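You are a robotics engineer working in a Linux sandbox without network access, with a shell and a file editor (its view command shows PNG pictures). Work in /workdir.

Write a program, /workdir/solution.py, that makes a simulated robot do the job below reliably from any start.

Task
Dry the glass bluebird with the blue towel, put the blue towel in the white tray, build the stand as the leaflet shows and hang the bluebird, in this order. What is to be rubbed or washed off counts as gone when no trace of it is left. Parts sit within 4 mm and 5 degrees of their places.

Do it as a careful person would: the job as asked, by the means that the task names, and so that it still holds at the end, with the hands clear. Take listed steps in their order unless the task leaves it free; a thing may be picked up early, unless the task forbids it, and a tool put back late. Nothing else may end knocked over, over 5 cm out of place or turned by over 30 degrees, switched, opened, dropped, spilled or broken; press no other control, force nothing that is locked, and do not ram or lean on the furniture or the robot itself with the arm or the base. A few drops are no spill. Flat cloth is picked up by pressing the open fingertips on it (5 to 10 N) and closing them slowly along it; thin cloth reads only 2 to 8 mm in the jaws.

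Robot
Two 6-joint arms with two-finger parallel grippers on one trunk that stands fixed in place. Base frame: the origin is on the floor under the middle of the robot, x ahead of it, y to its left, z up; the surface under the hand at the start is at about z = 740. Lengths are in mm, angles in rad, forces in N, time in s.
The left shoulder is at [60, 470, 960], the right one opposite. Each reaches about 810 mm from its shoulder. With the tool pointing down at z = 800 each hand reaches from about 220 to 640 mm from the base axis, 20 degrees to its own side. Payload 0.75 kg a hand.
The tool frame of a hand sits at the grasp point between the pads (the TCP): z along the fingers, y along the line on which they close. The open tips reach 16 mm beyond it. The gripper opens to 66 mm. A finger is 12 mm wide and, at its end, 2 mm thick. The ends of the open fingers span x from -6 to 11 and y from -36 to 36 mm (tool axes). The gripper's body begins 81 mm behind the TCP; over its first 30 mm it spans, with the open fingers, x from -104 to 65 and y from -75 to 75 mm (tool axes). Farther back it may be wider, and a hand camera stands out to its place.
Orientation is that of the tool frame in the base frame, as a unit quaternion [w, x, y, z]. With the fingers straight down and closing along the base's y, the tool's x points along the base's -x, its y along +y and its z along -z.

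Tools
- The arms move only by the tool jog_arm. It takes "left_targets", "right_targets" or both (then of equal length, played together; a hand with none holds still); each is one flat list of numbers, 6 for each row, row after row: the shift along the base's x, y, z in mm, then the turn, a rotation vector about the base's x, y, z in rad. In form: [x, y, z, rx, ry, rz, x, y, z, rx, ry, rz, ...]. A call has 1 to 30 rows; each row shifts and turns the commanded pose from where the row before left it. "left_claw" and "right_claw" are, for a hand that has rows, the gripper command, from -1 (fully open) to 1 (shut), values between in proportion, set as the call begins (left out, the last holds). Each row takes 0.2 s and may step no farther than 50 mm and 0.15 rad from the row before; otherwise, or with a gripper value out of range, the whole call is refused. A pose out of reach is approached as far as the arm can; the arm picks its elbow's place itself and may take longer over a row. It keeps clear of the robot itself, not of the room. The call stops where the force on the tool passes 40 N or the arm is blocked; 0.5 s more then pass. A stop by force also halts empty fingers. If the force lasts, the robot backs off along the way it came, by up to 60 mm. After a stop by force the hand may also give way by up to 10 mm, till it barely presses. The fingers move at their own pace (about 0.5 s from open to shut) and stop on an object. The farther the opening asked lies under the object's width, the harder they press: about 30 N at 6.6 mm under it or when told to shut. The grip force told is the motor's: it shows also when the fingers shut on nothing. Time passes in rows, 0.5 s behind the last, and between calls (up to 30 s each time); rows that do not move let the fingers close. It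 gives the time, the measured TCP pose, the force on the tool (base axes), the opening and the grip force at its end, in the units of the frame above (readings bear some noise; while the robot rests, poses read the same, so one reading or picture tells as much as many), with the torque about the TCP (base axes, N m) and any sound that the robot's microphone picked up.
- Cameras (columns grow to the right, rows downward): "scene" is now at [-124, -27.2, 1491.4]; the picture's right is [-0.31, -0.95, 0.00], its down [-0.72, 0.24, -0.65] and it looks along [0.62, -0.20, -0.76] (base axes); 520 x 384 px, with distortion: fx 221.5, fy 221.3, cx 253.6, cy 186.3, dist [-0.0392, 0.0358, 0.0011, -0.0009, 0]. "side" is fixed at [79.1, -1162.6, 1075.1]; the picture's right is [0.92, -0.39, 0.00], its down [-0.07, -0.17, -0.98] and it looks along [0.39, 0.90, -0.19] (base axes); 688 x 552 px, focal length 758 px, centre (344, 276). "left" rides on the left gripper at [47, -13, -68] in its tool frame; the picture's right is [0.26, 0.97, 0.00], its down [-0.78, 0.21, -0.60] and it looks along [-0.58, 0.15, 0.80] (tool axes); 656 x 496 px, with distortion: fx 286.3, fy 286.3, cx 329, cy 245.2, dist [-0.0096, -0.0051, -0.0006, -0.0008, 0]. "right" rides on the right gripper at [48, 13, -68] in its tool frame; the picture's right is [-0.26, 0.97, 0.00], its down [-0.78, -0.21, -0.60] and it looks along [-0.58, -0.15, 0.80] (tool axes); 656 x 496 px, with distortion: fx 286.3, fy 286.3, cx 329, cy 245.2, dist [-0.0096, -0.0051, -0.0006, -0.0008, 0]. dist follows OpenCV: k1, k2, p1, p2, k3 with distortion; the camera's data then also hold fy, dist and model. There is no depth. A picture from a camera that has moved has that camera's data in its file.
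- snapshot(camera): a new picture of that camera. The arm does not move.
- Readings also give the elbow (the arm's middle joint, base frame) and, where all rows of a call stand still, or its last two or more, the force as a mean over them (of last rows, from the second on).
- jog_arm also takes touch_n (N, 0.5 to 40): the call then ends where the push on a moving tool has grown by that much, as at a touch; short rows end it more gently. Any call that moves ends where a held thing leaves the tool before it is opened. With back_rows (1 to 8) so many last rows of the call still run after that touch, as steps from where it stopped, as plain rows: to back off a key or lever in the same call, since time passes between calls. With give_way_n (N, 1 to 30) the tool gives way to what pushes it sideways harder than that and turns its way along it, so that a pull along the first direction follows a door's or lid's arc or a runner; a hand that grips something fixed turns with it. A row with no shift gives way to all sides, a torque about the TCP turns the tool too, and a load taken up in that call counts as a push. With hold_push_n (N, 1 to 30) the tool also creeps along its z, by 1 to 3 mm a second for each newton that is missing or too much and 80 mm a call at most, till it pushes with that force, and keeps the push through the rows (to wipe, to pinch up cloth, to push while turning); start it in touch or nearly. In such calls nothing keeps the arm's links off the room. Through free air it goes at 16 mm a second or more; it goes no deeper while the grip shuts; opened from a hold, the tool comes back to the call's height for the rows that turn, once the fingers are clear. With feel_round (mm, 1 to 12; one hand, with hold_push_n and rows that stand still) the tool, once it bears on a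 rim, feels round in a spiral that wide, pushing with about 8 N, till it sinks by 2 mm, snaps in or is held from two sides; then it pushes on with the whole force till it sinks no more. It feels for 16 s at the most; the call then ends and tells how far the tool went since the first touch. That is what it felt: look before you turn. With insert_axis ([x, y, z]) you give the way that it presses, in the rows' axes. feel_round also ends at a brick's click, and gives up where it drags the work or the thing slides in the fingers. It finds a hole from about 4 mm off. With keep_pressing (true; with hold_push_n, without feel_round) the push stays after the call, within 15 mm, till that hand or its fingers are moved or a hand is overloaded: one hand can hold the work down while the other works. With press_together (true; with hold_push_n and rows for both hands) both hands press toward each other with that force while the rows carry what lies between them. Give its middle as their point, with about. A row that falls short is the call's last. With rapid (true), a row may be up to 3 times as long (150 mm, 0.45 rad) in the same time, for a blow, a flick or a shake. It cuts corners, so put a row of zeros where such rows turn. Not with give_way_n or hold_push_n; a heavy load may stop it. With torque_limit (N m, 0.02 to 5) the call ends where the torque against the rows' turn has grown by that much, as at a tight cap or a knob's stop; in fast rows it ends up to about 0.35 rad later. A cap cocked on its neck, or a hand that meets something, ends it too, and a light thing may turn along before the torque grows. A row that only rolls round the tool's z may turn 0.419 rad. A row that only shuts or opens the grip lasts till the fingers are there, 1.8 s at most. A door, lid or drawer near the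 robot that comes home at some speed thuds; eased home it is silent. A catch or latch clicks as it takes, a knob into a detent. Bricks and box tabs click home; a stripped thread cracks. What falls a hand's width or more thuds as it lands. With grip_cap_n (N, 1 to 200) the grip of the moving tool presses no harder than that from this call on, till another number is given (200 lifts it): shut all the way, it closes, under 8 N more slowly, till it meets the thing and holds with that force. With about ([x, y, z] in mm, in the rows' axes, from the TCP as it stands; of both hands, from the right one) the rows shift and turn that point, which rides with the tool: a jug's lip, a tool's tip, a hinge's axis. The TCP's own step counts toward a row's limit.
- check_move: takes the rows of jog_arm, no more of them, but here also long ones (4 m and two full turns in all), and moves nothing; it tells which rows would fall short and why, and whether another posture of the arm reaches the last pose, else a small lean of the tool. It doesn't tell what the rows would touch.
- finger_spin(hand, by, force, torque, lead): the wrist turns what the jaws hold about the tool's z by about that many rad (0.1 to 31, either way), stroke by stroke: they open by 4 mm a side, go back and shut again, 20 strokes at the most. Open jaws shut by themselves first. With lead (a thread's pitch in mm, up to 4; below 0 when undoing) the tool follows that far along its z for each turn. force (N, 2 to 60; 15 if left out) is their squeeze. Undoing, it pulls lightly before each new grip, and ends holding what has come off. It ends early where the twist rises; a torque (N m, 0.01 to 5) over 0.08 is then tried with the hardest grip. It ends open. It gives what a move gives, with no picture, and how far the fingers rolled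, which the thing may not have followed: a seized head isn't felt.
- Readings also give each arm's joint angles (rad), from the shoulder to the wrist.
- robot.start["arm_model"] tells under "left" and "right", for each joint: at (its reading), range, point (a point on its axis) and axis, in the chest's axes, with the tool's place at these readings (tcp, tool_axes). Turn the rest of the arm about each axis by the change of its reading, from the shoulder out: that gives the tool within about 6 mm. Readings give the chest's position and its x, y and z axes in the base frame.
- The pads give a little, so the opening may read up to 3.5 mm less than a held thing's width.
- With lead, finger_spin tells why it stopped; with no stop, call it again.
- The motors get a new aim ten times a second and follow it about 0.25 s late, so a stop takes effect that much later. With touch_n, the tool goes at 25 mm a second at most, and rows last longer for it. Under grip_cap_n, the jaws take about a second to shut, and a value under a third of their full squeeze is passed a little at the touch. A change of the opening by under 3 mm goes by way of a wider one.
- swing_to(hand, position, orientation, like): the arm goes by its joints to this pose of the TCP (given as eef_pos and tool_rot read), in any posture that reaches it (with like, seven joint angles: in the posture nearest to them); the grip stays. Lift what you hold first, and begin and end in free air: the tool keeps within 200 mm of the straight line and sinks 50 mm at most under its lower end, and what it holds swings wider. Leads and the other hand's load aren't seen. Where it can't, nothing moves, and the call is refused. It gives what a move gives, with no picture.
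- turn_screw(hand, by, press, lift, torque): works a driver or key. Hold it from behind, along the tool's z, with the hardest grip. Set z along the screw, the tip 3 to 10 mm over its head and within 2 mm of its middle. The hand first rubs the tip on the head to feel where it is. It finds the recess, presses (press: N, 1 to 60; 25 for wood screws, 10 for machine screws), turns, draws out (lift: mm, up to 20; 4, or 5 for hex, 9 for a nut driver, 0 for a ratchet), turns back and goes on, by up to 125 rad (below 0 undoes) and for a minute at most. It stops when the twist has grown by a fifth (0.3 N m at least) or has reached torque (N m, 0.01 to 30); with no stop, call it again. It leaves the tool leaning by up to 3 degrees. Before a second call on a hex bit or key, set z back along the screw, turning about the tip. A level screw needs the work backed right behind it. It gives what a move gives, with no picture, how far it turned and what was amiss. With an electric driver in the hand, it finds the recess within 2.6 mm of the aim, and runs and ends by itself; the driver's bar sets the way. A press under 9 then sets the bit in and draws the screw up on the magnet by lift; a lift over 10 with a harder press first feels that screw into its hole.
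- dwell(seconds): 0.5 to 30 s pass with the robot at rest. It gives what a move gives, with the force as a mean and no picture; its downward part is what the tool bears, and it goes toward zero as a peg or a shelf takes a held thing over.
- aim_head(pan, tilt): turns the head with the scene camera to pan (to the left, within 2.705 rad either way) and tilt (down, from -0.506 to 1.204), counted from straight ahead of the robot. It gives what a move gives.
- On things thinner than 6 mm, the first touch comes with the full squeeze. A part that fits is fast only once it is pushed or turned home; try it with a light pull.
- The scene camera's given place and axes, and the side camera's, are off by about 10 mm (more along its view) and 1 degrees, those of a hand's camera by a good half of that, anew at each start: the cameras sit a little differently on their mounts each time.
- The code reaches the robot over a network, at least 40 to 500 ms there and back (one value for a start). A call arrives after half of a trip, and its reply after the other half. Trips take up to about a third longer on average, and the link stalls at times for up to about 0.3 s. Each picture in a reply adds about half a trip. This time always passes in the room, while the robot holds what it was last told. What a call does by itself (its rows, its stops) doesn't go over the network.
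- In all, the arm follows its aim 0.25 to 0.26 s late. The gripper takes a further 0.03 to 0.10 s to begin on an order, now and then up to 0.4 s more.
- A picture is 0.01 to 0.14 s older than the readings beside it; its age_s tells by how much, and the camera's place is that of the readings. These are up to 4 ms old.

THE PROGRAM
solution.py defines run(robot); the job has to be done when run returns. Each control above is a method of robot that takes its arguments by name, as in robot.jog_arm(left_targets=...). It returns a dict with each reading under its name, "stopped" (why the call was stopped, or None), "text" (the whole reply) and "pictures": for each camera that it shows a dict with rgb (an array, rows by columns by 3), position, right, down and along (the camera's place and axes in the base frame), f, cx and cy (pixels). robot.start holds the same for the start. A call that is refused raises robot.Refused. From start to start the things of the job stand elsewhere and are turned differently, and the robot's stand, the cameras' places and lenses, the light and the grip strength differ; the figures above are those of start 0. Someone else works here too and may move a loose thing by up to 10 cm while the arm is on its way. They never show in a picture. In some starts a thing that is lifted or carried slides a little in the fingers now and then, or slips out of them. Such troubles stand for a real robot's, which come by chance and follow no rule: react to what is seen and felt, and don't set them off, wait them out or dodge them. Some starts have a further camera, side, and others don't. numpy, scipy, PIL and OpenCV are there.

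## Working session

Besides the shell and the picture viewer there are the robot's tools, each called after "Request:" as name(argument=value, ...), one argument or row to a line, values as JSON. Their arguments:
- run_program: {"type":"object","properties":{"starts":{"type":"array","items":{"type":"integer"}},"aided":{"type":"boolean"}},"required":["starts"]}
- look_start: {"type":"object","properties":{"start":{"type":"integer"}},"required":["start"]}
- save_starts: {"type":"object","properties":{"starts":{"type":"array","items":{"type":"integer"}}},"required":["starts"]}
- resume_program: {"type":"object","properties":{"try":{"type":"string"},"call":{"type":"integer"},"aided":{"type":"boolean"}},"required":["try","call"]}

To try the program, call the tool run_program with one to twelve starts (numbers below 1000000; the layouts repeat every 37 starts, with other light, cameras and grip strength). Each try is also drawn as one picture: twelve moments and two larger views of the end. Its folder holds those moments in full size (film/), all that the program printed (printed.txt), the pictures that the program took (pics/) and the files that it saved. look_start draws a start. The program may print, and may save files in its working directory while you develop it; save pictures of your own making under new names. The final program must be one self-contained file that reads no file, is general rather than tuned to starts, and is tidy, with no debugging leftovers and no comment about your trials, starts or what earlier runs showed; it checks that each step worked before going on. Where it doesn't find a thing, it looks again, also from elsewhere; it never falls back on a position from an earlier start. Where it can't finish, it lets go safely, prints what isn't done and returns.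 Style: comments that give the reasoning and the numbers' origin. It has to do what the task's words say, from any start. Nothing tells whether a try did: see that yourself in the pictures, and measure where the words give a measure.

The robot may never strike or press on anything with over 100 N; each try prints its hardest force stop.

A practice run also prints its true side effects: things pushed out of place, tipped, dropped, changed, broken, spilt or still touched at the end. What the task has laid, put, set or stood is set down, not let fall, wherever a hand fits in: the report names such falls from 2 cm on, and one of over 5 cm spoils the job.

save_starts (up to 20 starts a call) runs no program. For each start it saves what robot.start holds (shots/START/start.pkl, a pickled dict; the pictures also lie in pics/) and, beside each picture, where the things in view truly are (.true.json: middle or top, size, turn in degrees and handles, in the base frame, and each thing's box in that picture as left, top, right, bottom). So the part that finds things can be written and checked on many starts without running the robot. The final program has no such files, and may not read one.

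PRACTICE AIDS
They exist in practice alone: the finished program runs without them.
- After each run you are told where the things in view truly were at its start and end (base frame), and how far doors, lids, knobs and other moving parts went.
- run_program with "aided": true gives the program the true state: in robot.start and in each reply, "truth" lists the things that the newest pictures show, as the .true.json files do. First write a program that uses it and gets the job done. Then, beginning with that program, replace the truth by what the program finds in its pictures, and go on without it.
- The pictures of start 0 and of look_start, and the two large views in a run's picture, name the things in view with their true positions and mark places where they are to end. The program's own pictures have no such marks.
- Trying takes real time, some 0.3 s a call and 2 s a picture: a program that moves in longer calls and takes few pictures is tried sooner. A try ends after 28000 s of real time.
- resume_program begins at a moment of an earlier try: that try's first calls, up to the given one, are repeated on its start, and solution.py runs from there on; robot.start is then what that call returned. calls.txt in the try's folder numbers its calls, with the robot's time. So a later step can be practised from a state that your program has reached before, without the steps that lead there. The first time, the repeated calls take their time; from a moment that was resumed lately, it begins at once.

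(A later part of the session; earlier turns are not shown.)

View /workdir/dev/m.png

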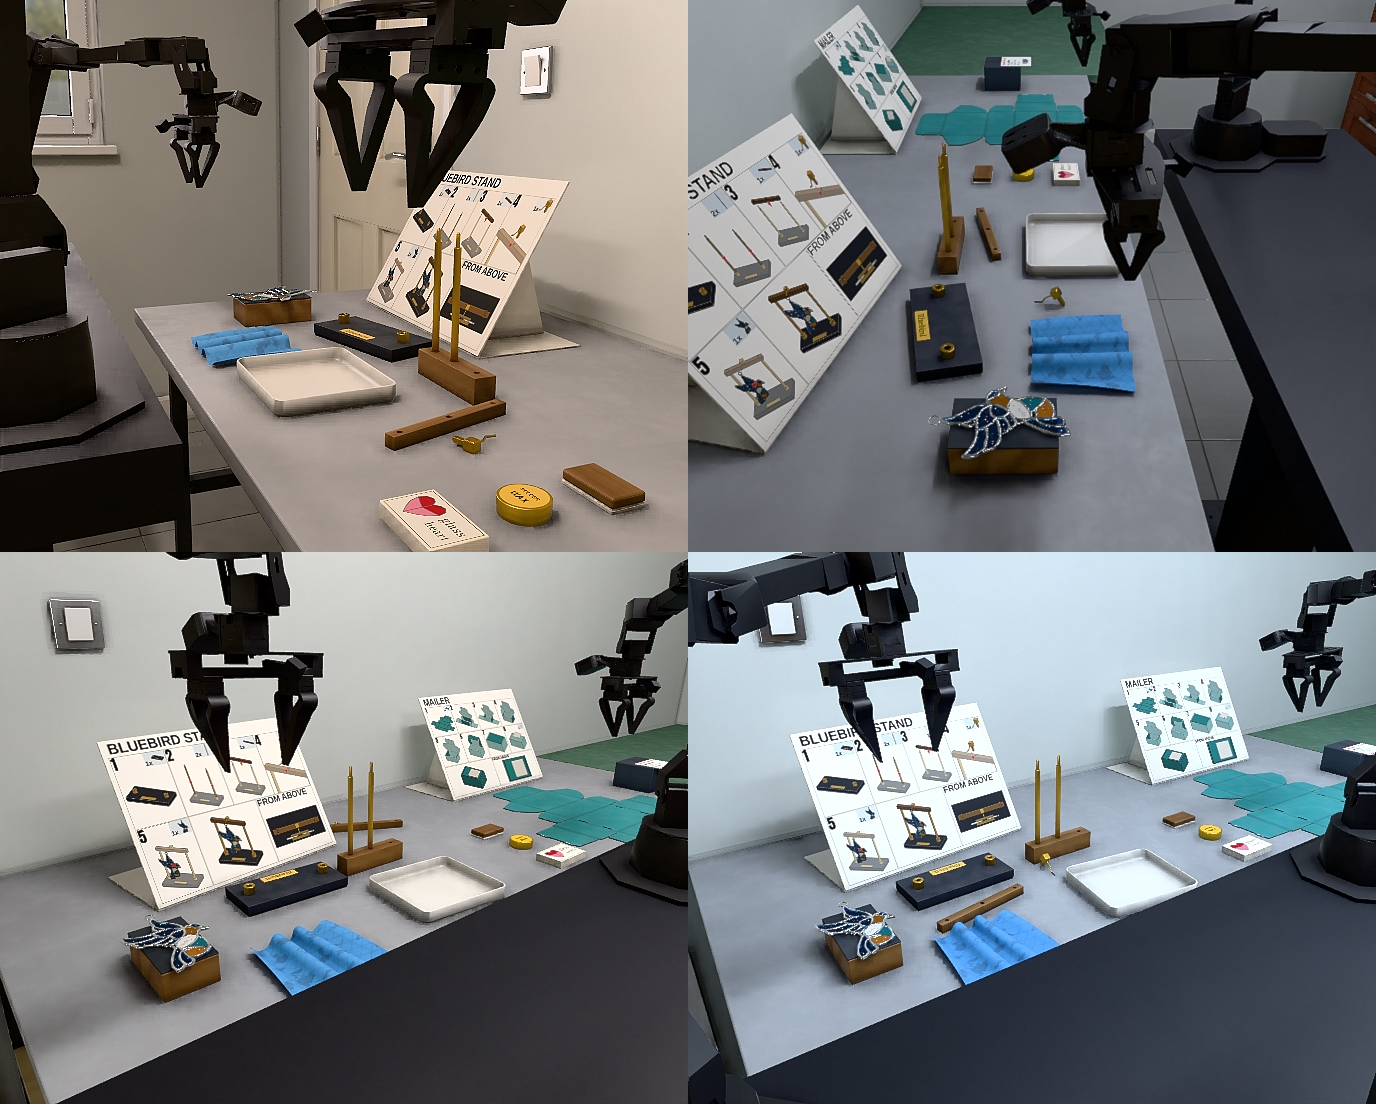

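```bash
cd /workdir; cat > dev/base.py <<'E'
import numpy as np, cv2, pickle
from scipy.spatial.transform import Rotation as Rot

def quat_R(q):
    return Rot.from_quat([q[1], q[2], q[3], q[0]]).as_matrix()
def rv(v): return Rot.from_rotvec(v).as_matrix()
DOWN = np.array([[-1.,0,0],[0,1,0],[0,0,-1]])
def Rz(a): return rv([0,0,a])
def Ry(a): return rv([0,a,0])
def Rx(a): return rv([a,0,0])

class Bot:
    def __init__(s, robot):
        s.r = robot; s.last = robot.start; s.log=[]
        s.cmd = {h:(s.pos(h), s.rot(h)) for h in ('left','right')}
    def pos(s,h): return np.array(s.last[h+'_eef_pos'],float)
    def rot(s,h): return quat_R(s.last[h+'_tool_rot'])
    def rows(s,h,p,R,step=40,astep=0.13):
        p0,R0 = s.cmd[h]
        d = np.array(p,float)-p0; w = Rot.from_matrix(R@R0.T).as_rotvec()
        n = max(1,int(np.ceil(max(np.linalg.norm(d)/step, np.linalg.norm(w)/astep))))
        return [list(d/n)+list(w/n)]*n
    def move(s,h,p,R=None,claw=None,step=40,astep=0.13,**kw):
        if R is None: R = s.cmd[h][1]
        rows = s.rows(h,p,R,step,astep)
        while rows:
            part,rows = rows[:30],rows[30:]
            a = {h+'_targets':[float(x) for r in part for x in r]}
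            if claw is not None: a[h+'_claw']=claw
            s.last = s.r.jog_arm(**a,**kw)
            if s.last['stopped']: print('STOP',s.last['stopped']); break
        s.cmd[h]=(np.array(p,float),R)
        e = s.pos(h)-p; w = Rot.from_matrix(s.rot(h)@R.T).as_rotvec()
        print(h,'to',np.round(p),'err',np.round(e,1),np.round(np.degrees(w),2),'F',s.last[h+'_wrist_force'],'t',s.last['clock'])
        return s.last
    def snap(s,c,name=None):
        o = s.r.snapshot(camera=c)
        s.log.append((name,c,o,{k:v for k,v in s.last.items() if k!='pictures'}))
        return o
    def save(s): pickle.dump(s.log,open('log.pkl','wb'))
E
cat > dev/e1.py <<'E'
def cam_pose(h, eye, at, up):
    # tool pose such that the hand camera stands at eye and looks at 'at'
    sg = 1 if h=='left' else -1
    c = np.array([47,-13*sg,-68.]); al=np.array([-0.58,0.15*sg,0.80]); al/=np.linalg.norm(al)
    return c,al
def run(robot):
    b = Bot(robot)
    print(robot.start.keys())
    T = {t['name']:t for t in robot.start['truth']} if isinstance(robot.start['truth'],list) else robot.start['truth']
    print(T.keys())
    o=b.move('left',[420,60,960],DOWN)
    print(o['text']); print(o.keys(), o['pictures'].keys())
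    o=b.snap('left'); print(o['text'], o.keys())
    # leaflet
    b.move('left',[600,20,930],Ry(-0.35)@DOWN)
    b.snap('left')
    b.move('left',[600,-60,930],Ry(-0.35)@DOWN)
    b.snap('left')
    b.move('left',[450,200,900],Ry(0.3)@DOWN)
    b.snap('left')
    b.move('left',[470,220,840],Ry(0.3)@DOWN)
    b.snap('left')
    b.move('left',[520,220,840],Ry(0.0)@DOWN)
    b.snap('left')
    b.move('left',[520,0,840],Ry(0.0)@DOWN)
    b.snap('left')
    b.move('left',[400,-74,800],Ry(0.0)@DOWN)
    b.snap('left')
    b.move('left',[400,150,950],Ry(0.0)@DOWN)
    b.move('right',[400,-300,950],DOWN)
    b.snap('right')
    b.move('right',[480,-290,820],DOWN)
    b.snap('right')
    b.move('right',[400,-74,800],DOWN)
    b.snap('right')
    b.save()
E
cat dev/base.py dev/e1.py > solution.py
```

```text
(no output)
```

Request:
run_program(
  starts=[1],
  aided=true,
)

```text
start 1: the program ran to its end; ended at 21 s after 23 calls; force stops 0; side effects: none; picture: runs/004_start1/film.png
truly, at the start (base frame, mm): blue towel middle [383.0, 50.0, 748.0], its own corners [[316.0, 131.0, 746.0], [316.0, -32.0, 750.0], [455.0, -21.0, 748.0], [455.0, 121.0, 755.0]], 83% lying open; glass bluebird middle [491.0, 220.0, 787.0], turned -90.0 degrees; dish top [380.0, -245.0, 744.0], turned -89.0 degrees; slate stand base middle [584.0, 0.0, 757.0], turned 102.0 degrees; brass upright middle [595.0, -180.0, 847.0], turned -90.0 degrees; brass upright middle [595.0, -230.0, 847.0], turned -90.0 degrees; oak cross bar middle [534.0, -292.0, 748.0], turned 103.0 degrees; brass hook middle [424.0, -74.0, 746.0], turned 78.0 degrees; mailer left front ear middle [344.0, -779.0, 741.0], turned to -0.0 degrees (shut 90.0, open 0.0); mailer left inner wall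 middle [440.0, -683.0, 741.0], turned to 0.0 degrees (shut 90.0, open 0.0); mailer left wall top middle [440.0, -723.0, 741.0], turned to 0.0 degrees (shut 90.0, open 0.0); mailer left outer wall middle [440.0, -764.0, 741.0], turned to -0.0 degrees (shut 90.0, open 0.0); heart case middle [375.0, -555.0, 748.0], turned -90.0 degrees; wax pot middle [470.0, -555.0, 748.0], turned -90.0 degrees; mailer front wall middle [343.0, -900.0, 741.0], turned to -0.0 degrees (shut 90.0, open 0.0); mailer left back ear middle [535.0, -779.0, 741.0], turned to 0.0 degrees (shut 90.0, open 0.0)
truly, at the end (base frame, mm): blue towel middle [383.0, 50.0, 748.0], its own corners [[316.0, 131.0, 746.0], [316.0, -32.0, 750.0], [455.0, -21.0, 748.0], [455.0, 121.0, 755.0]], 83% lying open; glass bluebird middle [491.0, 220.0, 787.0], turned -90.0 degrees; dish top [380.0, -245.0, 744.0], turned -89.0 degrees; slate stand base middle [584.0, 0.0, 757.0], turned 102.0 degrees; brass upright middle [595.0, -180.0, 847.0], turned -90.0 degrees; brass upright middle [595.0, -230.0, 847.0], turned -90.0 degrees; oak cross bar middle [534.0, -292.0, 748.0], turned 103.0 degrees; brass hook middle [424.0, -74.0, 746.0], turned 78.0 degrees; white tray middle [380.0, -245.0, 752.0], turned -89.0 degrees; bluebird stand leaflet middle [817.0, 3.0, 873.0], turned -103.0 degrees
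truly, parts that move: mailer left front ear turns from 90 (shut) to 0 (open) degrees: -0 at the start, -0 to -0 on the way, -0 at the end; mailer left inner wall turns from 90 (shut) to 0 (open) degrees: 0 at the start, 0 to 0 on the way, 0 at the end; mailer left wall top turns from 90 (shut) to 0 (open) degrees: 0 at the start, 0 to 0 on the way, 0 at the end; mailer left outer wall turns from 90 (shut) to 0 (open) degrees: -0 at the start, -0 to -0 on the way, -0 at the end; mailer front wall turns from 90 (shut) to 0 (open) degrees: -0 at the start, -0 to -0 on the way, -0 at the end; mailer left back ear turns from 90 (shut) to 0 (open) degrees: 0 at the start, 0 to 0 on the way, 0 at the end
r'])
left to [420  60 960] err [-3.   2.2 -0.1] [ 0.11  0.   -0.11] F [-13.9, 15.2, -4.6] t 1.5
clock: 1.5
left_eef_pos: [417.0, 62.2, 959.9]
left_tool_rot: [0.0, 0.001, 1.0, 0.001]
left_wrist_force: [-13.9, 15.2, -4.6]
left_wrist_torque: [-0.28, -0.18, -0.01]
left_finger_gap: 65.9
left_grasp_force: 0.0
left_joint angles: [0.852, 0.719, 0.0, 0.808, -0.002, 1.616, 0.85]
left_elbow: [221.3, 289.0, 1147.6]
right_eef_pos: [342.6, -694.3, 971.4]
right_tool_rot: [-0.012, 0.001, 1.0, 0.009]
right_wrist_force: [0.7, 0.1, 0.3]
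right_wrist_torque: [-0.02, 0.12, -0.01]
right_finger_gap: 65.9
right_grasp_force: 0.2
right_joint angles: [-0.67, 0.065, 0.0, 1.791, -0.002, 1.316, -0.668]
right_elbow: [124.0, -521.0, 1256.1]
left joints allow a turn about the tool's z of: [3.84, -2.094]
chest position: [0.1, -0.0, 960.0]
chest axes: [[1.0, 0.0, 0.0], [0.0, 1.0, 0.0], [0.0, 0.0, 1.0]]
head pan, tilt: [-0.061, 0.714]
dict_keys(['stopped', 'text', 'clock', 'left_eef_pos', 'left_tool_rot', 'left_wrist_force', 'left_wrist_torque', 'left_finger_gap', 'left_grasp_force', 'left_joint angles', 'left_elbow', 'right_eef_pos', 'right_tool_rot', 'right_wrist_force', 'right_wrist_torque', 'right_finger_gap', 'right_grasp_force', 'right_joint angles', 'right_elbow', "left joints allow a turn about the tool's z of", 'chest position', 'chest axes', 'head pan, tilt', 'truth', 'pictures']) dict_keys([])
taken dict_keys(['stopped', 'text', 'taken', 'truth', 'pictures'])
left to [600  20 930] err [-126.3   31.    12. ] [ 1.   14.44  0.29] F [-1.7, 1.3, 0.5] t 2.7
left to [600 -60 930] err [-124.3  107.7   19.8] [-0.25 13.29  0.07] F [0.6, 0.5, 2.2] t 3.6
left to [450 200 900] err [-124.3  107.    17.3] [ 0.07 13.77  0.45] F [10.7, -5.0, -4.0] t 6.3
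left to [470 220 840] err [-126.   106.6   26.6] [-0.52 13.55  0.43] F [-0.7, -0.8, 3.7] t 7.4
left to [520 220 840] err [-128.3  107.9   16.9] [-0.11 14.59  0.46] F [11.0, -4.0, -3.1] t 8.8
left to [520   0 840] err [-129.3  108.4   18.8] [ 0.   13.44 -0.23] F [-11.0, 9.9, 0.8] t 10.7
left to [400 -74 800] err [-128.7  109.4   20.2] [ 0.   13.33 -0.46] F [3.2, -5.1, 2.9] t 12.2
left to [400 150 950] err [-124.8  105.1   18.2] [-0.23 13.55  0.34] F [7.4, -6.0, -0.1] t 14.4
right to [ 400 -300  950] err [-4.  -3.8 -0.1] [-0.8   0.11  0.11] F [-7.6, -4.0, -1.5] t 17.0
right to [ 480 -290  820] err [-8.4 -3.3  1.8] [-1.15  0.57 -0.23] F [-7.4, -3.6, 2.1] t 18.5
right to [400 -74 800] err [-6.  -3.7 -0.3] [-1.26  0.    0.34] F [-8.6, -10.5, 1.7] t 20.4
```

```bash
cd /workdir; ls runs/004_start1 runs/004_start1/pics runs/004_start1/film; cat runs/004_start1/calls.txt | cut -c1-200 | head -30; cat runs/004_start1/printed.txt | head -5
```

```text
runs/004_start1:
calls.txt
film
film.png
log.pkl
pics
printed.txt
solution.py

runs/004_start1/film:
00_0s.png
01_0s.png
02_6s.png
03_6s.png
04_6s.png
05_12s.png
06_12s.png
07_19s.png
08_19s.png
09_19s.png
10_21s.png
11_21s.png

runs/004_start1/pics:
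000_left.json
000_left.png
000_right.json
000_right.png
000_scene.json
000_scene.png
000_side.json
000_side.png
002_left.json
002_left.png
004_left.json
004_left.png
006_left.json
006_left.png
009_left.json
009_left.png
011_left.json
011_left.png
013_left.json
013_left.png
015_left.json
015_left.png
018_left.json
018_left.png
021_right.json
021_right.png
024_right.json
024_right.png
026_right.json
026_right.png
1 1.5 s jog_arm
2 1.6 s snapshot
3 2.7 s jog_arm
4 2.8 s snapshot
5 3.6 s jog_arm
6 3.7 s snapshot
7 6.3 s jog_arm
8 6.4 s snapshot
9 7.4 s jog_arm
10 7.5 s snapshot
11 8.8 s jog_arm
12 8.9 s snapshot
13 10.7 s jog_arm
14 10.8 s snapshot
15 12.2 s jog_arm
16 12.3 s snapshot
17 14.4 s jog_arm
18 17.0 s jog_arm
19 17.1 s snapshot
20 18.5 s jog_arm
21 18.6 s snapshot
22 20.4 s jog_arm
23 20.5 s snapshot
dict_keys(['stopped', 'text', 'clock', 'left_eef_pos', 'left_tool_rot', 'left_wrist_force', 'left_wrist_torque', 'left_finger_gap', 'left_grasp_force', 'left_joint angles', 'left_elbow', 'right_eef_pos', 'right_tool_rot', 'right_wrist_force', 'right_wrist_torque', 'right_finger_gap', 'right_grasp_force', 'right_joint angles', 'right_elbow', 'chest position', 'chest axes', 'head pan, tilt', 'truth', 'pictures', 'arm_model'])
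dict_keys(['blue towel', 'glass bluebird', 'dish', 'slate stand base', 'brass upright', 'oak cross bar', 'brass hook', 'mailer left front ear', 'mailer left inner wall', 'mailer left wall top', 'mailer left outer wall', 'heart case', 'wax pot', 'mailer front wall', 'mailer left back ear'])
left to [420  60 960] err [-3.   2.2 -0.1] [ 0.11  0.   -0.11] F [-13.9, 15.2, -4.6] t 1.5
clock: 1.5
left_eef_pos: [417.0, 62.2, 959.9]
```

View /workdir/runs/004_start1/film.png

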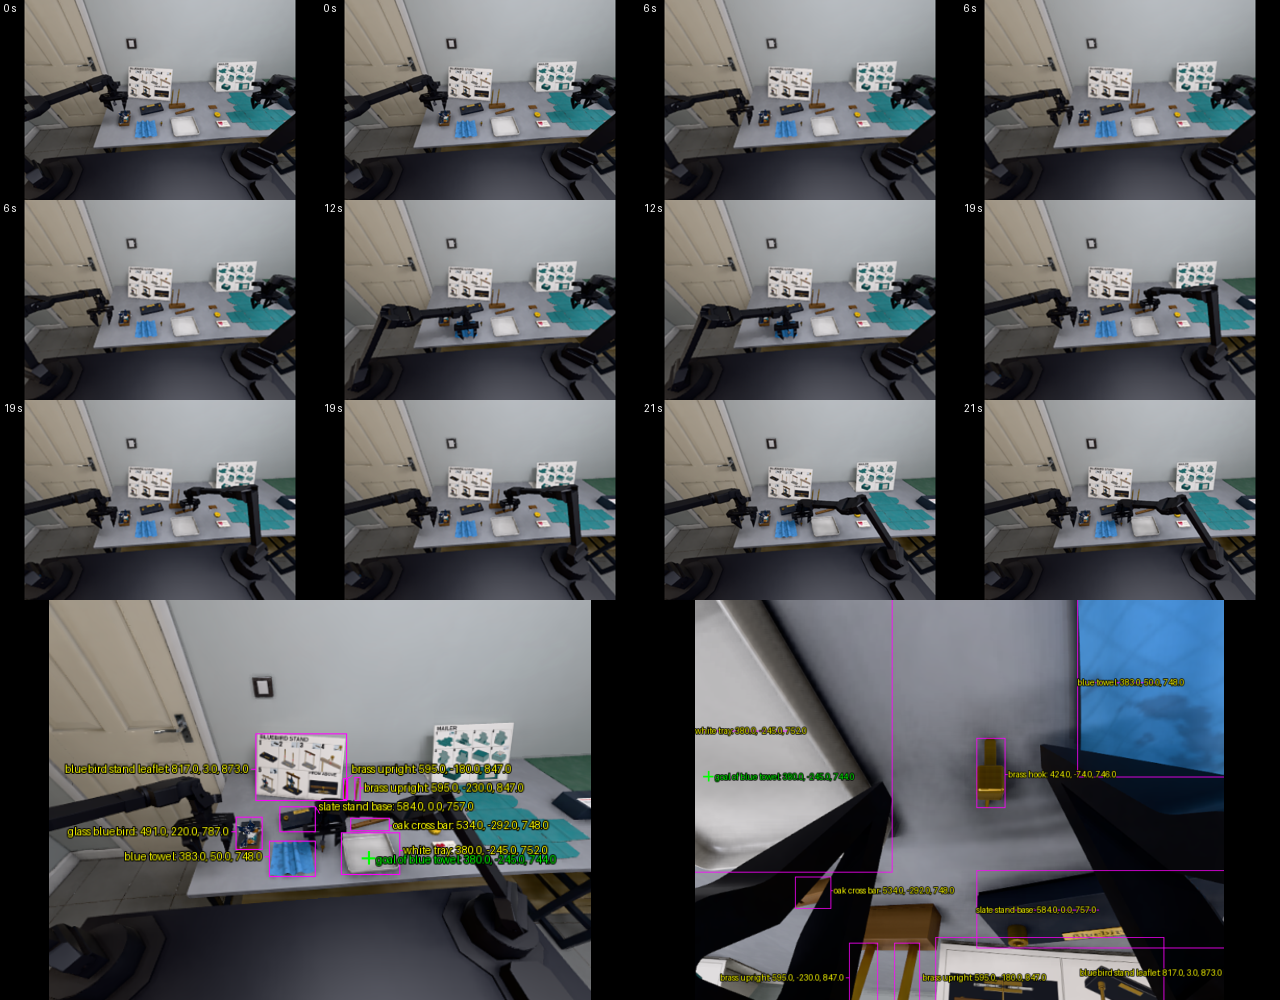

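```bash
cd /workdir; cat >> dev/base.py <<'E'

SH = {'left':np.array([60.,470,960]),'right':np.array([60.,-470,960])}
SG = {'left':-1.,'right':1.}
L1,A1,L2,L3 = 305.9,0.1974,300.0,199.8
LO = np.array([-3.054,-1.815,0.035,-3.054,-1.8326,-3.054]); HI=np.array([3.054,1.2217,3.107,3.054,2.199,3.054])
def fk(h,q):
    s=SG[h]
    R=Rz(s*q[0])
    e=SH[h]+R@Ry(q[1]+A1)@[0,0,L1]
    R=R@Ry(q[1]+q[2])
    w=e+R@[0,0,L2]
    R=R@Rz(s*q[3])@Ry(q[4])@Rz(s*q[5])
    return w+R[:,2]*L3,R,e,w
def ik(h,p,R):
    s=SG[h]
    w=np.asarray(p,float)-R[:,2]*L3-SH[h]
    yaw=np.arctan2(w[1],w[0]); r=np.hypot(w[0],w[1]); d=np.linalg.norm(w)
    c=(d*d-L1*L1-L2*L2)/(2*L1*L2)
    if abs(c)>1: return []
    bend=np.arccos(c)
    a=np.arctan2(r,w[2])-np.arctan2(L2*np.sin(bend),L1+L2*c)
    q1=a-A1; q2=bend+A1
    M=(Rz(yaw)@Ry(q1+q2)).T@R
    out=[]
    for f in (1,-1):
        b=f*np.arccos(np.clip(M[2,2],-1,1))
        q=np.array([s*yaw,q1,q2,s*np.arctan2(f*M[1,2],f*M[0,2]),b,s*np.arctan2(f*M[2,1],-f*M[2,0])])
        if np.all(q>=LO) and np.all(q<=HI): out.append(q)
    return out
def q6(o,h):
    q=o[h+'_joint angles']; return np.array([q[0],q[1],q[3],q[4],q[5],q[6]])
def tilted(h,p,tilt,roll=0.0):
    yaw=np.arctan2(p[1]-SH[h][1],p[0]-SH[h][0])
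    return Rz(yaw)@Ry(-tilt)@DOWN@Rz(roll)
CAMP={'left':np.array([47,-13,-68.]),'right':np.array([48,13,-68.])}
CAMA={'left':np.array([-0.58,0.15,0.80]),'right':np.array([-0.58,-0.15,0.80])}
E
cat > dev/t.py <<'E'
import sys; sys.path.insert(0,'dev')
from base import *
for s in range(0,40,4):
    d=pickle.load(open(f'shots/{s}/start.pkl','rb'))
    for h in ('left','right'):
        q=q6(d,h); p,R,e,w=fk(h,q)
        Rm=quat_R(d[h+'_tool_rot']); P=d['pictures'][h]
        print(h,np.round(p-d[h+'_eef_pos'],1),np.round(Rot.from_matrix(R@Rm.T).as_rotvec(),3),np.round(e-d[h+'_elbow'],1),np.round(ik(h,d[h+'_eef_pos'],Rm)[0]-q,3), np.round(Rm.T@(P['position']-d[h+'_eef_pos']),1), np.round(Rm.T@P['along'],3),np.round(Rm.T@P['right'],3),P['cx'],P['cy'],P['dist'])
E
python3 dev/t.py
```

```text
left [-0.1 -0.6 -1. ] [ 0.     0.003 -0.001] [-0.4 -1.7 -1.4] [-0.    -0.003  0.002 -0.002 -0.001  0.001] [ 48.1 -12.  -67.2] [-0.577  0.152  0.803] [0.256 0.967 0.001] 329.0 245.2 [-0.0096 -0.0051 -0.0006 -0.0008  0.    ]
right [ 0.1 -0.2  0.2] [0.001 0.001 0.   ] [-2.3 -1.   0.4] [ 0.    -0.001  0.002 -0.    -0.002  0.   ] [ 47.1  13.8 -69.2] [-0.577 -0.152  0.802] [-0.256  0.967 -0.001] 329.0 245.2 [-0.0096 -0.0051 -0.0006 -0.0008  0.    ]
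left [ 0.2 -0.  -0.3] [0.002 0.003 0.001] [-2.7  0.7  0.3] [ 0.001 -0.003  0.003 -0.001 -0.003 -0.   ] [ 46.9 -12.7 -67.4] [-0.575  0.154  0.803] [ 0.257  0.967 -0.002] 329.0 245.2 [-0.0096 -0.0051 -0.0006 -0.0008  0.    ]
right [-0.   0.2 -0.4] [-0.001  0.002 -0.001] [-1.8 -0.5  3.3] [ 0.    -0.002  0.002 -0.001 -0.002 -0.001] [ 47.3  11.6 -68.9] [-0.576 -0.154  0.803] [-0.258  0.966  0.001] 329.0 245.2 [-0.0096 -0.0051 -0.0006 -0.0008  0.    ]
left [ 0.1 -0.3 -0.2] [-0.001  0.002  0.001] [ 1.1 -1.8  0.1] [ 0.001 -0.002  0.001 -0.002 -0.     0.   ] [ 48.  -12.1 -67.3] [-0.576  0.155  0.803] [ 0.259  0.966 -0.001] 329.0 245.2 [-0.0096 -0.0051 -0.0006 -0.0008  0.    ]
right [ 0.2 -0.3  0.2] [ 0.001 -0.001  0.002] [ 1.8 -3.7 -0.6] [ 0.001 -0.002  0.003 -0.001 -0.002  0.003] [ 46.8  13.  -68.5] [-0.578 -0.148  0.802] [-0.253  0.967 -0.003] 329.0 245.2 [-0.0096 -0.0051 -0.0006 -0.0008  0.    ]
left [ 0.3 -0.6 -0. ] [-0.     0.001  0.   ] [-1.4  0.2 -2.6] [ 0.    -0.003  0.004 -0.001 -0.001  0.   ] [ 46.7 -12.6 -67.6] [-0.577  0.154  0.802] [ 0.257  0.966 -0.   ] 329.0 245.2 [-0.0096 -0.0051 -0.0006 -0.0008  0.    ]
right [ 0.6 -0.4  0.2] [-0.001 -0.001  0.003] [-0.   0.2 -0.5] [-0.    -0.001  0.003  0.    -0.     0.002] [ 47.5  11.2 -69. ] [-0.577 -0.153  0.802] [-0.255  0.967  0.001] 329.0 245.2 [-0.0096 -0.0051 -0.0006 -0.0008  0.    ]
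left [-0.1 -0.3 -0.1] [0.001 0.001 0.   ] [-4.2 -1.5 -0.4] [-0.001 -0.001  0.002  0.    -0.001 -0.001] [ 47.9 -13.2 -67.4] [-0.576  0.155  0.803] [ 0.257  0.966 -0.002] 329.0 245.2 [-0.0096 -0.0051 -0.0006 -0.0008  0.    ]
right [ 0.5 -0.4  0.1] [-0.001 -0.     0.002] [-0.2  2.9 -1.4] [-0.    -0.002  0.003  0.    -0.001  0.002] [ 48.4  13.  -69. ] [-0.576 -0.151  0.804] [-0.255  0.967 -0.001] 329.0 245.2 [-0.0096 -0.0051 -0.0006 -0.0008  0.    ]
left [ 0.  -0.4 -0.5] [ 0.     0.001 -0.001] [ 1.  -1.7  0.3] [-0.    -0.002  0.002 -0.001 -0.001  0.001] [ 46.8 -13.  -67.3] [-0.576  0.153  0.803] [ 0.255  0.967 -0.001] 329.0 245.2 [-0.0096 -0.0051 -0.0006 -0.0008  0.    ]
right [ 0.5 -0.3 -0.2] [-0.    -0.     0.002] [ 0.5  3.4 -0.7] [-0.    -0.002  0.001  0.     0.001  0.002] [ 47.8  11.4 -68.9] [-0.578 -0.153  0.802] [-0.256  0.967  0.   ] 329.0 245.2 [-0.0096 -0.0051 -0.0006 -0.0008  0.    ]
left [ 0.4 -0.5  0.1] [-0.002 -0.001 -0.001] [-0.1  1.2 -0.7] [ 0.    -0.002  0.003 -0.     0.     0.001] [ 47.9 -11.9 -67.6] [-0.577  0.152  0.803] [0.256 0.967 0.001] 329.0 245.2 [-0.0096 -0.0051 -0.0006 -0.0008  0.    ]
right [ 0.1 -0.2 -0.2] [-0.     0.001  0.   ] [ 2.1 -1.4 -0.1] [-0.    -0.001  0.001  0.001 -0.    -0.   ] [ 47.2  13.1 -68.8] [-0.577 -0.154  0.802] [-0.256  0.967  0.002] 329.0 245.2 [-0.0096 -0.0051 -0.0006 -0.0008  0.    ]
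left [ 0.5 -0.4 -0.3] [ 0.002  0.    -0.001] [-0.5 -0.9  0.1] [-0.001 -0.003  0.004  0.001 -0.002  0.001] [ 46.9 -12.2 -67.8] [-0.576  0.155  0.803] [ 0.257  0.966 -0.002] 329.0 245.2 [-0.0096 -0.0051 -0.0006 -0.0008  0.    ]
right [-0.1 -0.7 -0.2] [ 0.001  0.    -0.   ] [ 2.7 -0.7  1.3] [ 0.002 -0.002  0.002 -0.001 -0.001  0.002] [ 46.8  11.9 -68.7] [-0.576 -0.151  0.803] [-0.254  0.967 -0.001] 329.0 245.2 [-0.0096 -0.0051 -0.0006 -0.0008  0.    ]
left [-0.3 -0.5 -0.2] [ 0.     0.003 -0.003] [ 1.6  0.4 -0.8] [-0.    -0.002  0.002 -0.002 -0.002  0.003] [ 48.  -13.1 -67.5] [-0.577  0.154  0.802] [ 0.257  0.966 -0.001] 329.0 245.2 [-0.0096 -0.0051 -0.0006 -0.0008  0.    ]
right [-0.1 -0.5 -0.3] [0.    0.002 0.001] [ 0.5 -1.   0.7] [ 0.001 -0.002  0.001  0.001 -0.001  0.001] [ 48.5  13.4 -68.6] [-0.577 -0.151  0.802] [-0.255  0.967 -0.001] 329.0 245.2 [-0.0096 -0.0051 -0.0006 -0.0008  0.    ]
left [ 0.2  0.1 -0.3] [0.    0.001 0.001] [ 0.  -2.  -1.6] [ 0.001 -0.    -0.    -0.001  0.    -0.   ] [ 46.8 -12.6 -67.3] [-0.575  0.153  0.803] [0.258 0.966 0.001] 329.0 245.2 [-0.0096 -0.0051 -0.0006 -0.0008  0.    ]
right [ 0.5  0.4 -0.6] [ 0.001  0.001 -0.   ] [0.3 0.6 2.4] [ 0.    -0.003  0.002 -0.001  0.     0.   ] [ 47.8  11.6 -69. ] [-0.575 -0.151  0.804] [-0.256  0.967 -0.001] 329.0 245.2 [-0.0096 -0.0051 -0.0006 -0.0008  0.    ]
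```

```bash
cd /workdir; cat >> dev/base.py <<'E'
def view_pose(h,at,dist,elev,azim=None,pix_dir=None,roll=0.):
    # tool pose with 'at' seen dist from the camera; the tool's z has the given tilt
    pass
def aim(h,at,R,dist,d_tool=(-0.25,0,0.97)):
    d=np.array(d_tool,float); d[1]=-CAMP[h][1]/dist if d[1]==0 else d[1]; d/=np.linalg.norm(d)
    return np.array(at,float)-R@(CAMP[h]+d*dist)
E
cat > dev/e1.py <<'E'
def go(b,h,at,tilt,dist,roll=0,name=None):
    R=tilted(h,at,tilt,roll); p=aim(h,at,R,dist)
    s=ik(h,p,R)
    print(name,np.round(p),[np.round(x,2) for x in s])
    if not s: return
    b.move(h,p,R); b.snap(h,name)
def run(robot):
    b = Bot(robot)
    go(b,'left',[491,220,790],0.2,200,name='bird')
    go(b,'left',[491,220,790],0.0,135,name='bird')
    go(b,'left',[560,230,790],0.0,120,name='ring')
    b.move('left',[450,220,950],tilted('left',[450,220],0.5))
    go(b,'left',[817,3,873],0.9,260,name='leaf',roll=0)
    go(b,'left',[817,60,900],0.9,170,name='leaf',roll=0)
    go(b,'left',[817,60,820],0.8,170,name='leaf',roll=0)
    go(b,'left',[800,-70,900],1.1,200,name='leaf',roll=0)
    go(b,'left',[790,-70,820],0.9,220,name='leaf',roll=0)
    go(b,'left',[584,0,760],0.4,200,name='base')
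    go(b,'left',[570,60,770],0.4,120,name='socket')
    b.move('left',[400,250,950],tilted('left',[400,250],0.0))
    b.move('right',[400,-400,1000],tilted('right',[400,-400],0.0))
    go(b,'right',[595,-205,940],0.9,150,name='tenons')
    go(b,'right',[595,-205,790],0.7,200,name='holder')
    go(b,'right',[534,-292,756],0.0,170,name='bar')
    b.move('right',[400,-150,850],tilted('right',[400,-150],0.0))
    go(b,'right',[424,-74,746],0.0,110,name='hook')
    go(b,'right',[424,-74,746],0.3,120,name='hook')
    go(b,'right',[424,-74,746],0.3,130,roll=1.2,name='hook')
    go(b,'right',[424,-74,746],0.3,130,roll=-1.5,name='hook')
    b.save()
E
cat dev/base.py dev/e1.py > solution.py
```

```text
(no output)
```

Request:
run_program(
  starts=[1],
  aided=true,
)

```text
start 1: the program ran to its end; ended at 32 s after 30 calls; force stops 0; side effects: bb rod1 is still touched; picture: runs/005_start1/film.png
truly, at the start (base frame, mm): blue towel middle [383.0, 50.0, 748.0], its own corners [[316.0, 131.0, 746.0], [316.0, -32.0, 750.0], [455.0, -21.0, 748.0], [455.0, 121.0, 755.0]], 83% lying open; glass bluebird middle [491.0, 220.0, 787.0], turned -90.0 degrees; dish top [380.0, -245.0, 744.0], turned -89.0 degrees; slate stand base middle [584.0, 0.0, 757.0], turned 102.0 degrees; brass upright middle [595.0, -180.0, 847.0], turned -90.0 degrees; brass upright middle [595.0, -230.0, 847.0], turned -90.0 degrees; oak cross bar middle [534.0, -292.0, 748.0], turned 103.0 degrees; brass hook middle [424.0, -74.0, 746.0], turned 78.0 degrees; mailer left front ear middle [344.0, -779.0, 741.0], turned to -0.0 degrees (shut 90.0, open 0.0); mailer left inner wall middle [440.0, -683.0, 741.0], turned to 0.0 degrees (shut 90.0, open 0.0); mailer left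 wall top middle [440.0, -723.0, 741.0], turned to 0.0 degrees (shut 90.0, open 0.0); mailer left outer wall middle [440.0, -764.0, 741.0], turned to -0.0 degrees (shut 90.0, open 0.0); heart case middle [375.0, -555.0, 748.0], turned -90.0 degrees; wax pot middle [470.0, -555.0, 748.0], turned -90.0 degrees; mailer front wall middle [343.0, -900.0, 741.0], turned to -0.0 degrees (shut 90.0, open 0.0); mailer left back ear middle [535.0, -779.0, 741.0], turned to 0.0 degrees (shut 90.0, open 0.0)
truly, at the end (base frame, mm): blue towel middle [383.0, 50.0, 748.0], its own corners [[316.0, 131.0, 746.0], [316.0, -32.0, 750.0], [455.0, -21.0, 748.0], [455.0, 121.0, 755.0]], 83% lying open; glass bluebird middle [491.0, 220.0, 787.0], turned -90.0 degrees; dish top [380.0, -245.0, 744.0], turned -89.0 degrees; slate stand base middle [584.0, 0.0, 757.0], turned 102.0 degrees; brass upright middle [595.0, -180.0, 847.0], turned -90.0 degrees; brass upright middle [590.0, -225.0, 847.0], turned -101.0 degrees; oak cross bar middle [534.0, -292.0, 748.0], turned 103.0 degrees; brass hook middle [424.0, -74.0, 746.0], turned 78.0 degrees; white tray middle [380.0, -245.0, 752.0], turned -89.0 degrees; buffer middle [560.0, -555.0, 748.0], turned -90.0 degrees; wax pot middle [470.0, -555.0, 748.0], turned -90.0 degrees; heart case middle [375.0, -555.0, 748.0], turned -90.0 degrees; bluebird stand leaflet middle [817.0, 3.0, 873.0], turned -103.0 degrees; mailer left inner wall middle [440.0, -683.0, 741.0], turned to 0.0 degrees (shut 90.0, open 0.0)
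truly, parts that move: mailer left front ear turns from 90 (shut) to 0 (open) degrees: -0 at the start, -0 to -0 on the way, -0 at the end; mailer left inner wall turns from 90 (shut) to 0 (open) degrees: 0 at the start, 0 to 0 on the way, 0 at the end; mailer left wall top turns from 90 (shut) to 0 (open) degrees: 0 at the start, 0 to 0 on the way, 0 at the end; mailer left outer wall turns from 90 (shut) to 0 (open) degrees: -0 at the start, -0 to -0 on the way, -0 at the end; mailer front wall turns from 90 (shut) to 0 (open) degrees: -0 at the start, -0 to -0 on the way, -0 at the end; mailer left back ear turns from 90 (shut) to 0 (open) degrees: 0 at the start, 0 to 0 on the way, 0 at the end
  3.6 -1.1] [-0.43  0.69 -0.01] F [-17.1, 9.1, 0.7] t 3.9
left to [450 220 950] err [-0.8  0.6 -7.9] [ 0.05  1.49 -0.18] F [11.3, -6.7, -1.3] t 5.8
leaf [685.  84. 973.] [array([ 0.55,  0.95,  0.59,  0.  ,  0.71, -0.  ])]
left to [685.  84. 973.] err [-1.8 -1.9 -4.6] [ 0.18  0.73 -0.58] F [-18.8, 11.6, -1.1] t 7.8
leaf [753.  95. 963.] []
leaf [759.  91. 890.] []
leaf [709.  -3. 954.] []
leaf [695.   0. 904.] []
base [546.  34. 874.] [array([ 0.73,  0.93,  0.75,  0.  ,  1.06, -0.  ])]
left to [546.  34. 874.] err [-1.5 -2.3 -1.4] [-0.48 -0.17 -0.44] F [-5.8, 4.6, 1.4] t 9.5
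socket [568.  62. 820.] [array([ 0.68,  0.98,  0.83,  0.  ,  0.93, -0.  ])]
left to [568.  62. 820.] err [-0.2  1.1  0.6] [-0.31  0.53 -0.04] F [2.7, -2.5, 3.8] t 10.7
left to [400 250 950] err [ 0.6 -3.7 -3.4] [-0.42  0.6   0.13] F [9.1, -6.7, -0.9] t 13.0
right to [ 400 -400 1000] err [-1.6 -3.2  0.4] [-0.37  0.19  0.41] F [-7.6, -1.0, -3.2] t 15.2
tenons [ 547. -229.  996.] [array([ 0.46,  0.18,  1.81,  0.  ,  0.25, -0.  ])]
right to [ 547. -229.  996.] err [-2.1 -4.  -4.7] [-0.57  0.56 -0.77] F [-7.5, -4.4, 0.6] t 17.6
holder [ 521. -241.  885.] [array([ 0.46,  0.32,  1.92,  0.  ,  0.19, -0.  ])]
right to [ 521. -241.  885.] err [-1.2 -2.1  3.3] [-0.37 -0.31 -0.55] F [1.1, 0.2, 4.4] t 18.9
bar [ 539. -290.  852.] [array([ 0.36,  0.66,  1.27,  0.  ,  1.2 , -0.  ])]
right to [ 539. -290.  852.] err [-3.6 -2.9 -0.2] [-0.54 -0.21  0.26] F [-12.4, -5.3, 0.7] t 21.1
STOP stopped in row 5 (right hand): the arm was blocked; the commanded pose is now the measured one
right to [ 400 -150  850] err [  90.3 -130.3   -5.3] [ -1.55   0.13 -27.16] F [-10.2, -5.2, 0.4] t 22.8
hook [438. -59. 784.] [array([ 0.83,  0.94,  0.99,  0.  ,  1.21, -0.  ])]
right to [438. -59. 784.] err [ 124.4 -192.6    5.5] [ -1.42  -1.13 -38.12] F [-14.2, -23.8, 11.9] t 24.0
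hook [426. -72. 797.] [array([ 0.83,  0.68,  1.49,  0.  ,  0.67, -0.  ])]
right to [426. -72. 797.] err [ 113.6 -176.   -15.6] [  4.63   7.37 -37.3 ] F [19.4, -4.1, -4.1] t 25.3
hook [427. -92. 802.] [array([0.8 , 0.62, 1.57, 0.02, 0.65, 1.16])]
right to [427. -92. 802.] err [  87.8 -127.9  -17.3] [  2.97   7.72 -25.25] F [11.8, 6.2, -5.7] t 28.1
hook [402. -75. 801.] [array([ 0.86,  0.62,  1.59, -0.02,  0.63, -1.45])]
STOP stopped in row 15 (right hand): the arm was blocked (hand on something outside); the commanded pose is now the measured one
right to [402. -75. 801.] err [ 130.  -199.2  -20.1] [  19.94   21.27 -107.34] F [-3.5, -1.7, 0.7] t 31.6
```

```bash
cd /workdir; ls runs/005_start1/pics/*.png; cat > dev/mont.py <<'E'
import sys,cv2,numpy as np
# usage: mont.py cols scale files...   (file or file:x0,y0,x1,y1)
cols=int(sys.argv[1]); sc=float(sys.argv[2]); ims=[]
for f in sys.argv[3:]:
    crop=None
    if ':' in f: f,c=f.split(':'); crop=[int(x) for x in c.split(',')]
    im=cv2.imread(f)
    if crop: im=im[crop[1]:crop[3],crop[0]:crop[2]]
    im=cv2.resize(im,None,fx=sc,fy=sc,interpolation=cv2.INTER_CUBIC if sc>1 else cv2.INTER_AREA)
    cv2.putText(im,f.split('/')[-1][:-4],(3,12),0,0.4,(0,0,255),1)
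    ims.append(im)
H=max(i.shape[0] for i in ims); W=max(i.shape[1] for i in ims)
rows=(len(ims)+cols-1)//cols
out=np.zeros((rows*H,cols*W,3),np.uint8)
for k,i in enumerate(ims): out[k//cols*H:k//cols*H+i.shape[0],k%cols*W:k%cols*W+i.shape[1]]=i
cv2.imwrite('dev/m.png',out)
E
cd runs/005_start1/pics; python3 - <<'E'
import glob
print(sorted(glob.glob('*.png')))
E
cd /workdir; P=runs/005_start1/pics; python3 dev/mont.py 2 1 $(ls $P/*_left.png | sed -n 2,7p)
```

```text
runs/005_start1/pics/000_left.png
runs/005_start1/pics/000_right.png
runs/005_start1/pics/000_scene.png
runs/005_start1/pics/000_side.png
runs/005_start1/pics/002_left.png
runs/005_start1/pics/004_left.png
runs/005_start1/pics/006_left.png
runs/005_start1/pics/010_left.png
runs/005_start1/pics/012_left.png
runs/005_start1/pics/014_left.png
runs/005_start1/pics/019_right.png
runs/005_start1/pics/022_right.png
runs/005_start1/pics/024_right.png
runs/005_start1/pics/028_right.png
runs/005_start1/pics/030_right.png
runs/005_start1/pics/032_right.png
runs/005_start1/pics/035_right.png
['000_left.png', '000_right.png', '000_scene.png', '000_side.png', '002_left.png', '004_left.png', '006_left.png', '010_left.png', '012_left.png', '014_left.png', '019_right.png', '022_right.png', '024_right.png', '028_right.png', '030_right.png', '032_right.png', '035_right.png']
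```

View /workdir/dev/m.png

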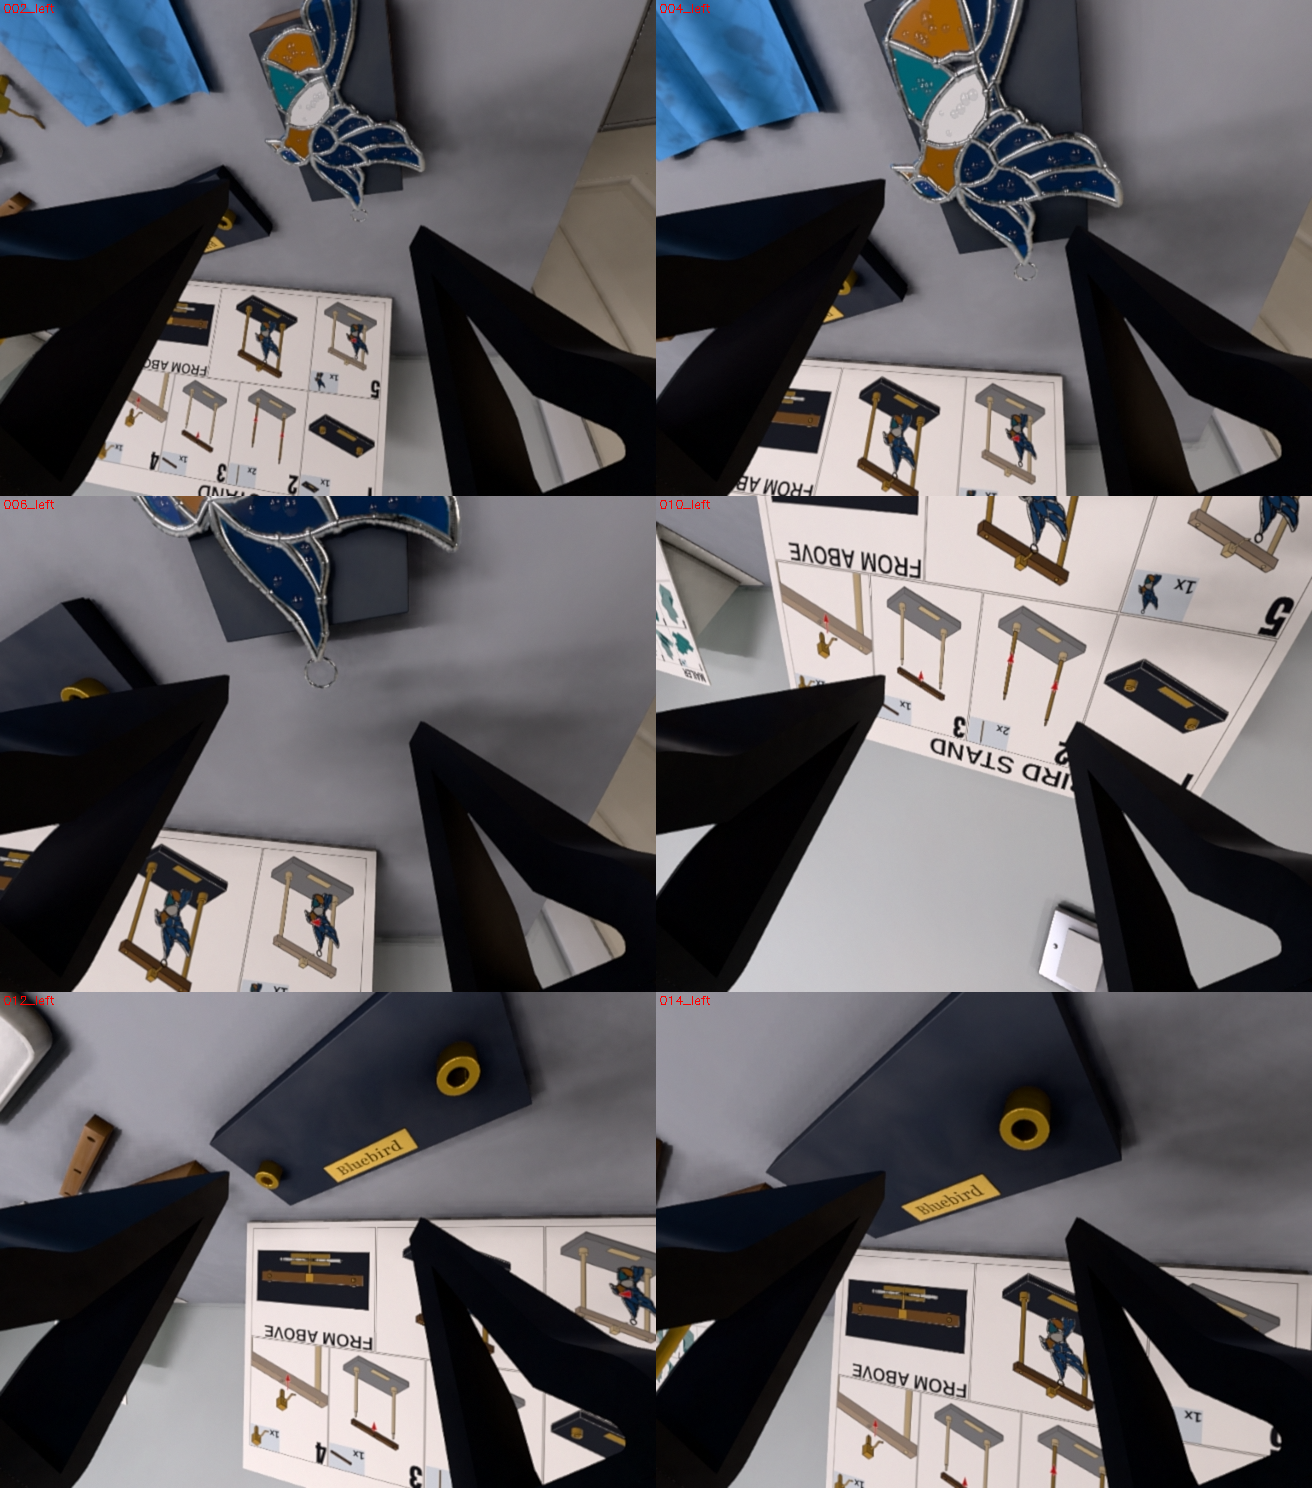

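```bash
cd /workdir; P=runs/005_start1/pics; python3 - <<'E'
import cv2,numpy as np
P='runs/005_start1/pics/'
a=cv2.imread(P+'014_left.png')[250:496,160:460][::-1,::-1]
b=cv2.imread(P+'010_left.png')[0:246,100:400][::-1,::-1]
c=cv2.imread(P+'006_left.png')[250:496,90:390][::-1,::-1]
d=cv2.imread(P+'012_left.png')[230:476,230:530][::-1,::-1]
o=np.vstack([np.hstack([a,b]),np.hstack([c,d])])
cv2.imwrite('dev/m2.png',cv2.resize(o,None,fx=2.3,fy=2.3,interpolation=cv2.INTER_CUBIC))
E
python3 dev/mont.py 2 1 $(ls $P/*_right.png | sed -n 2,5p)
```

```text
(no output)
```

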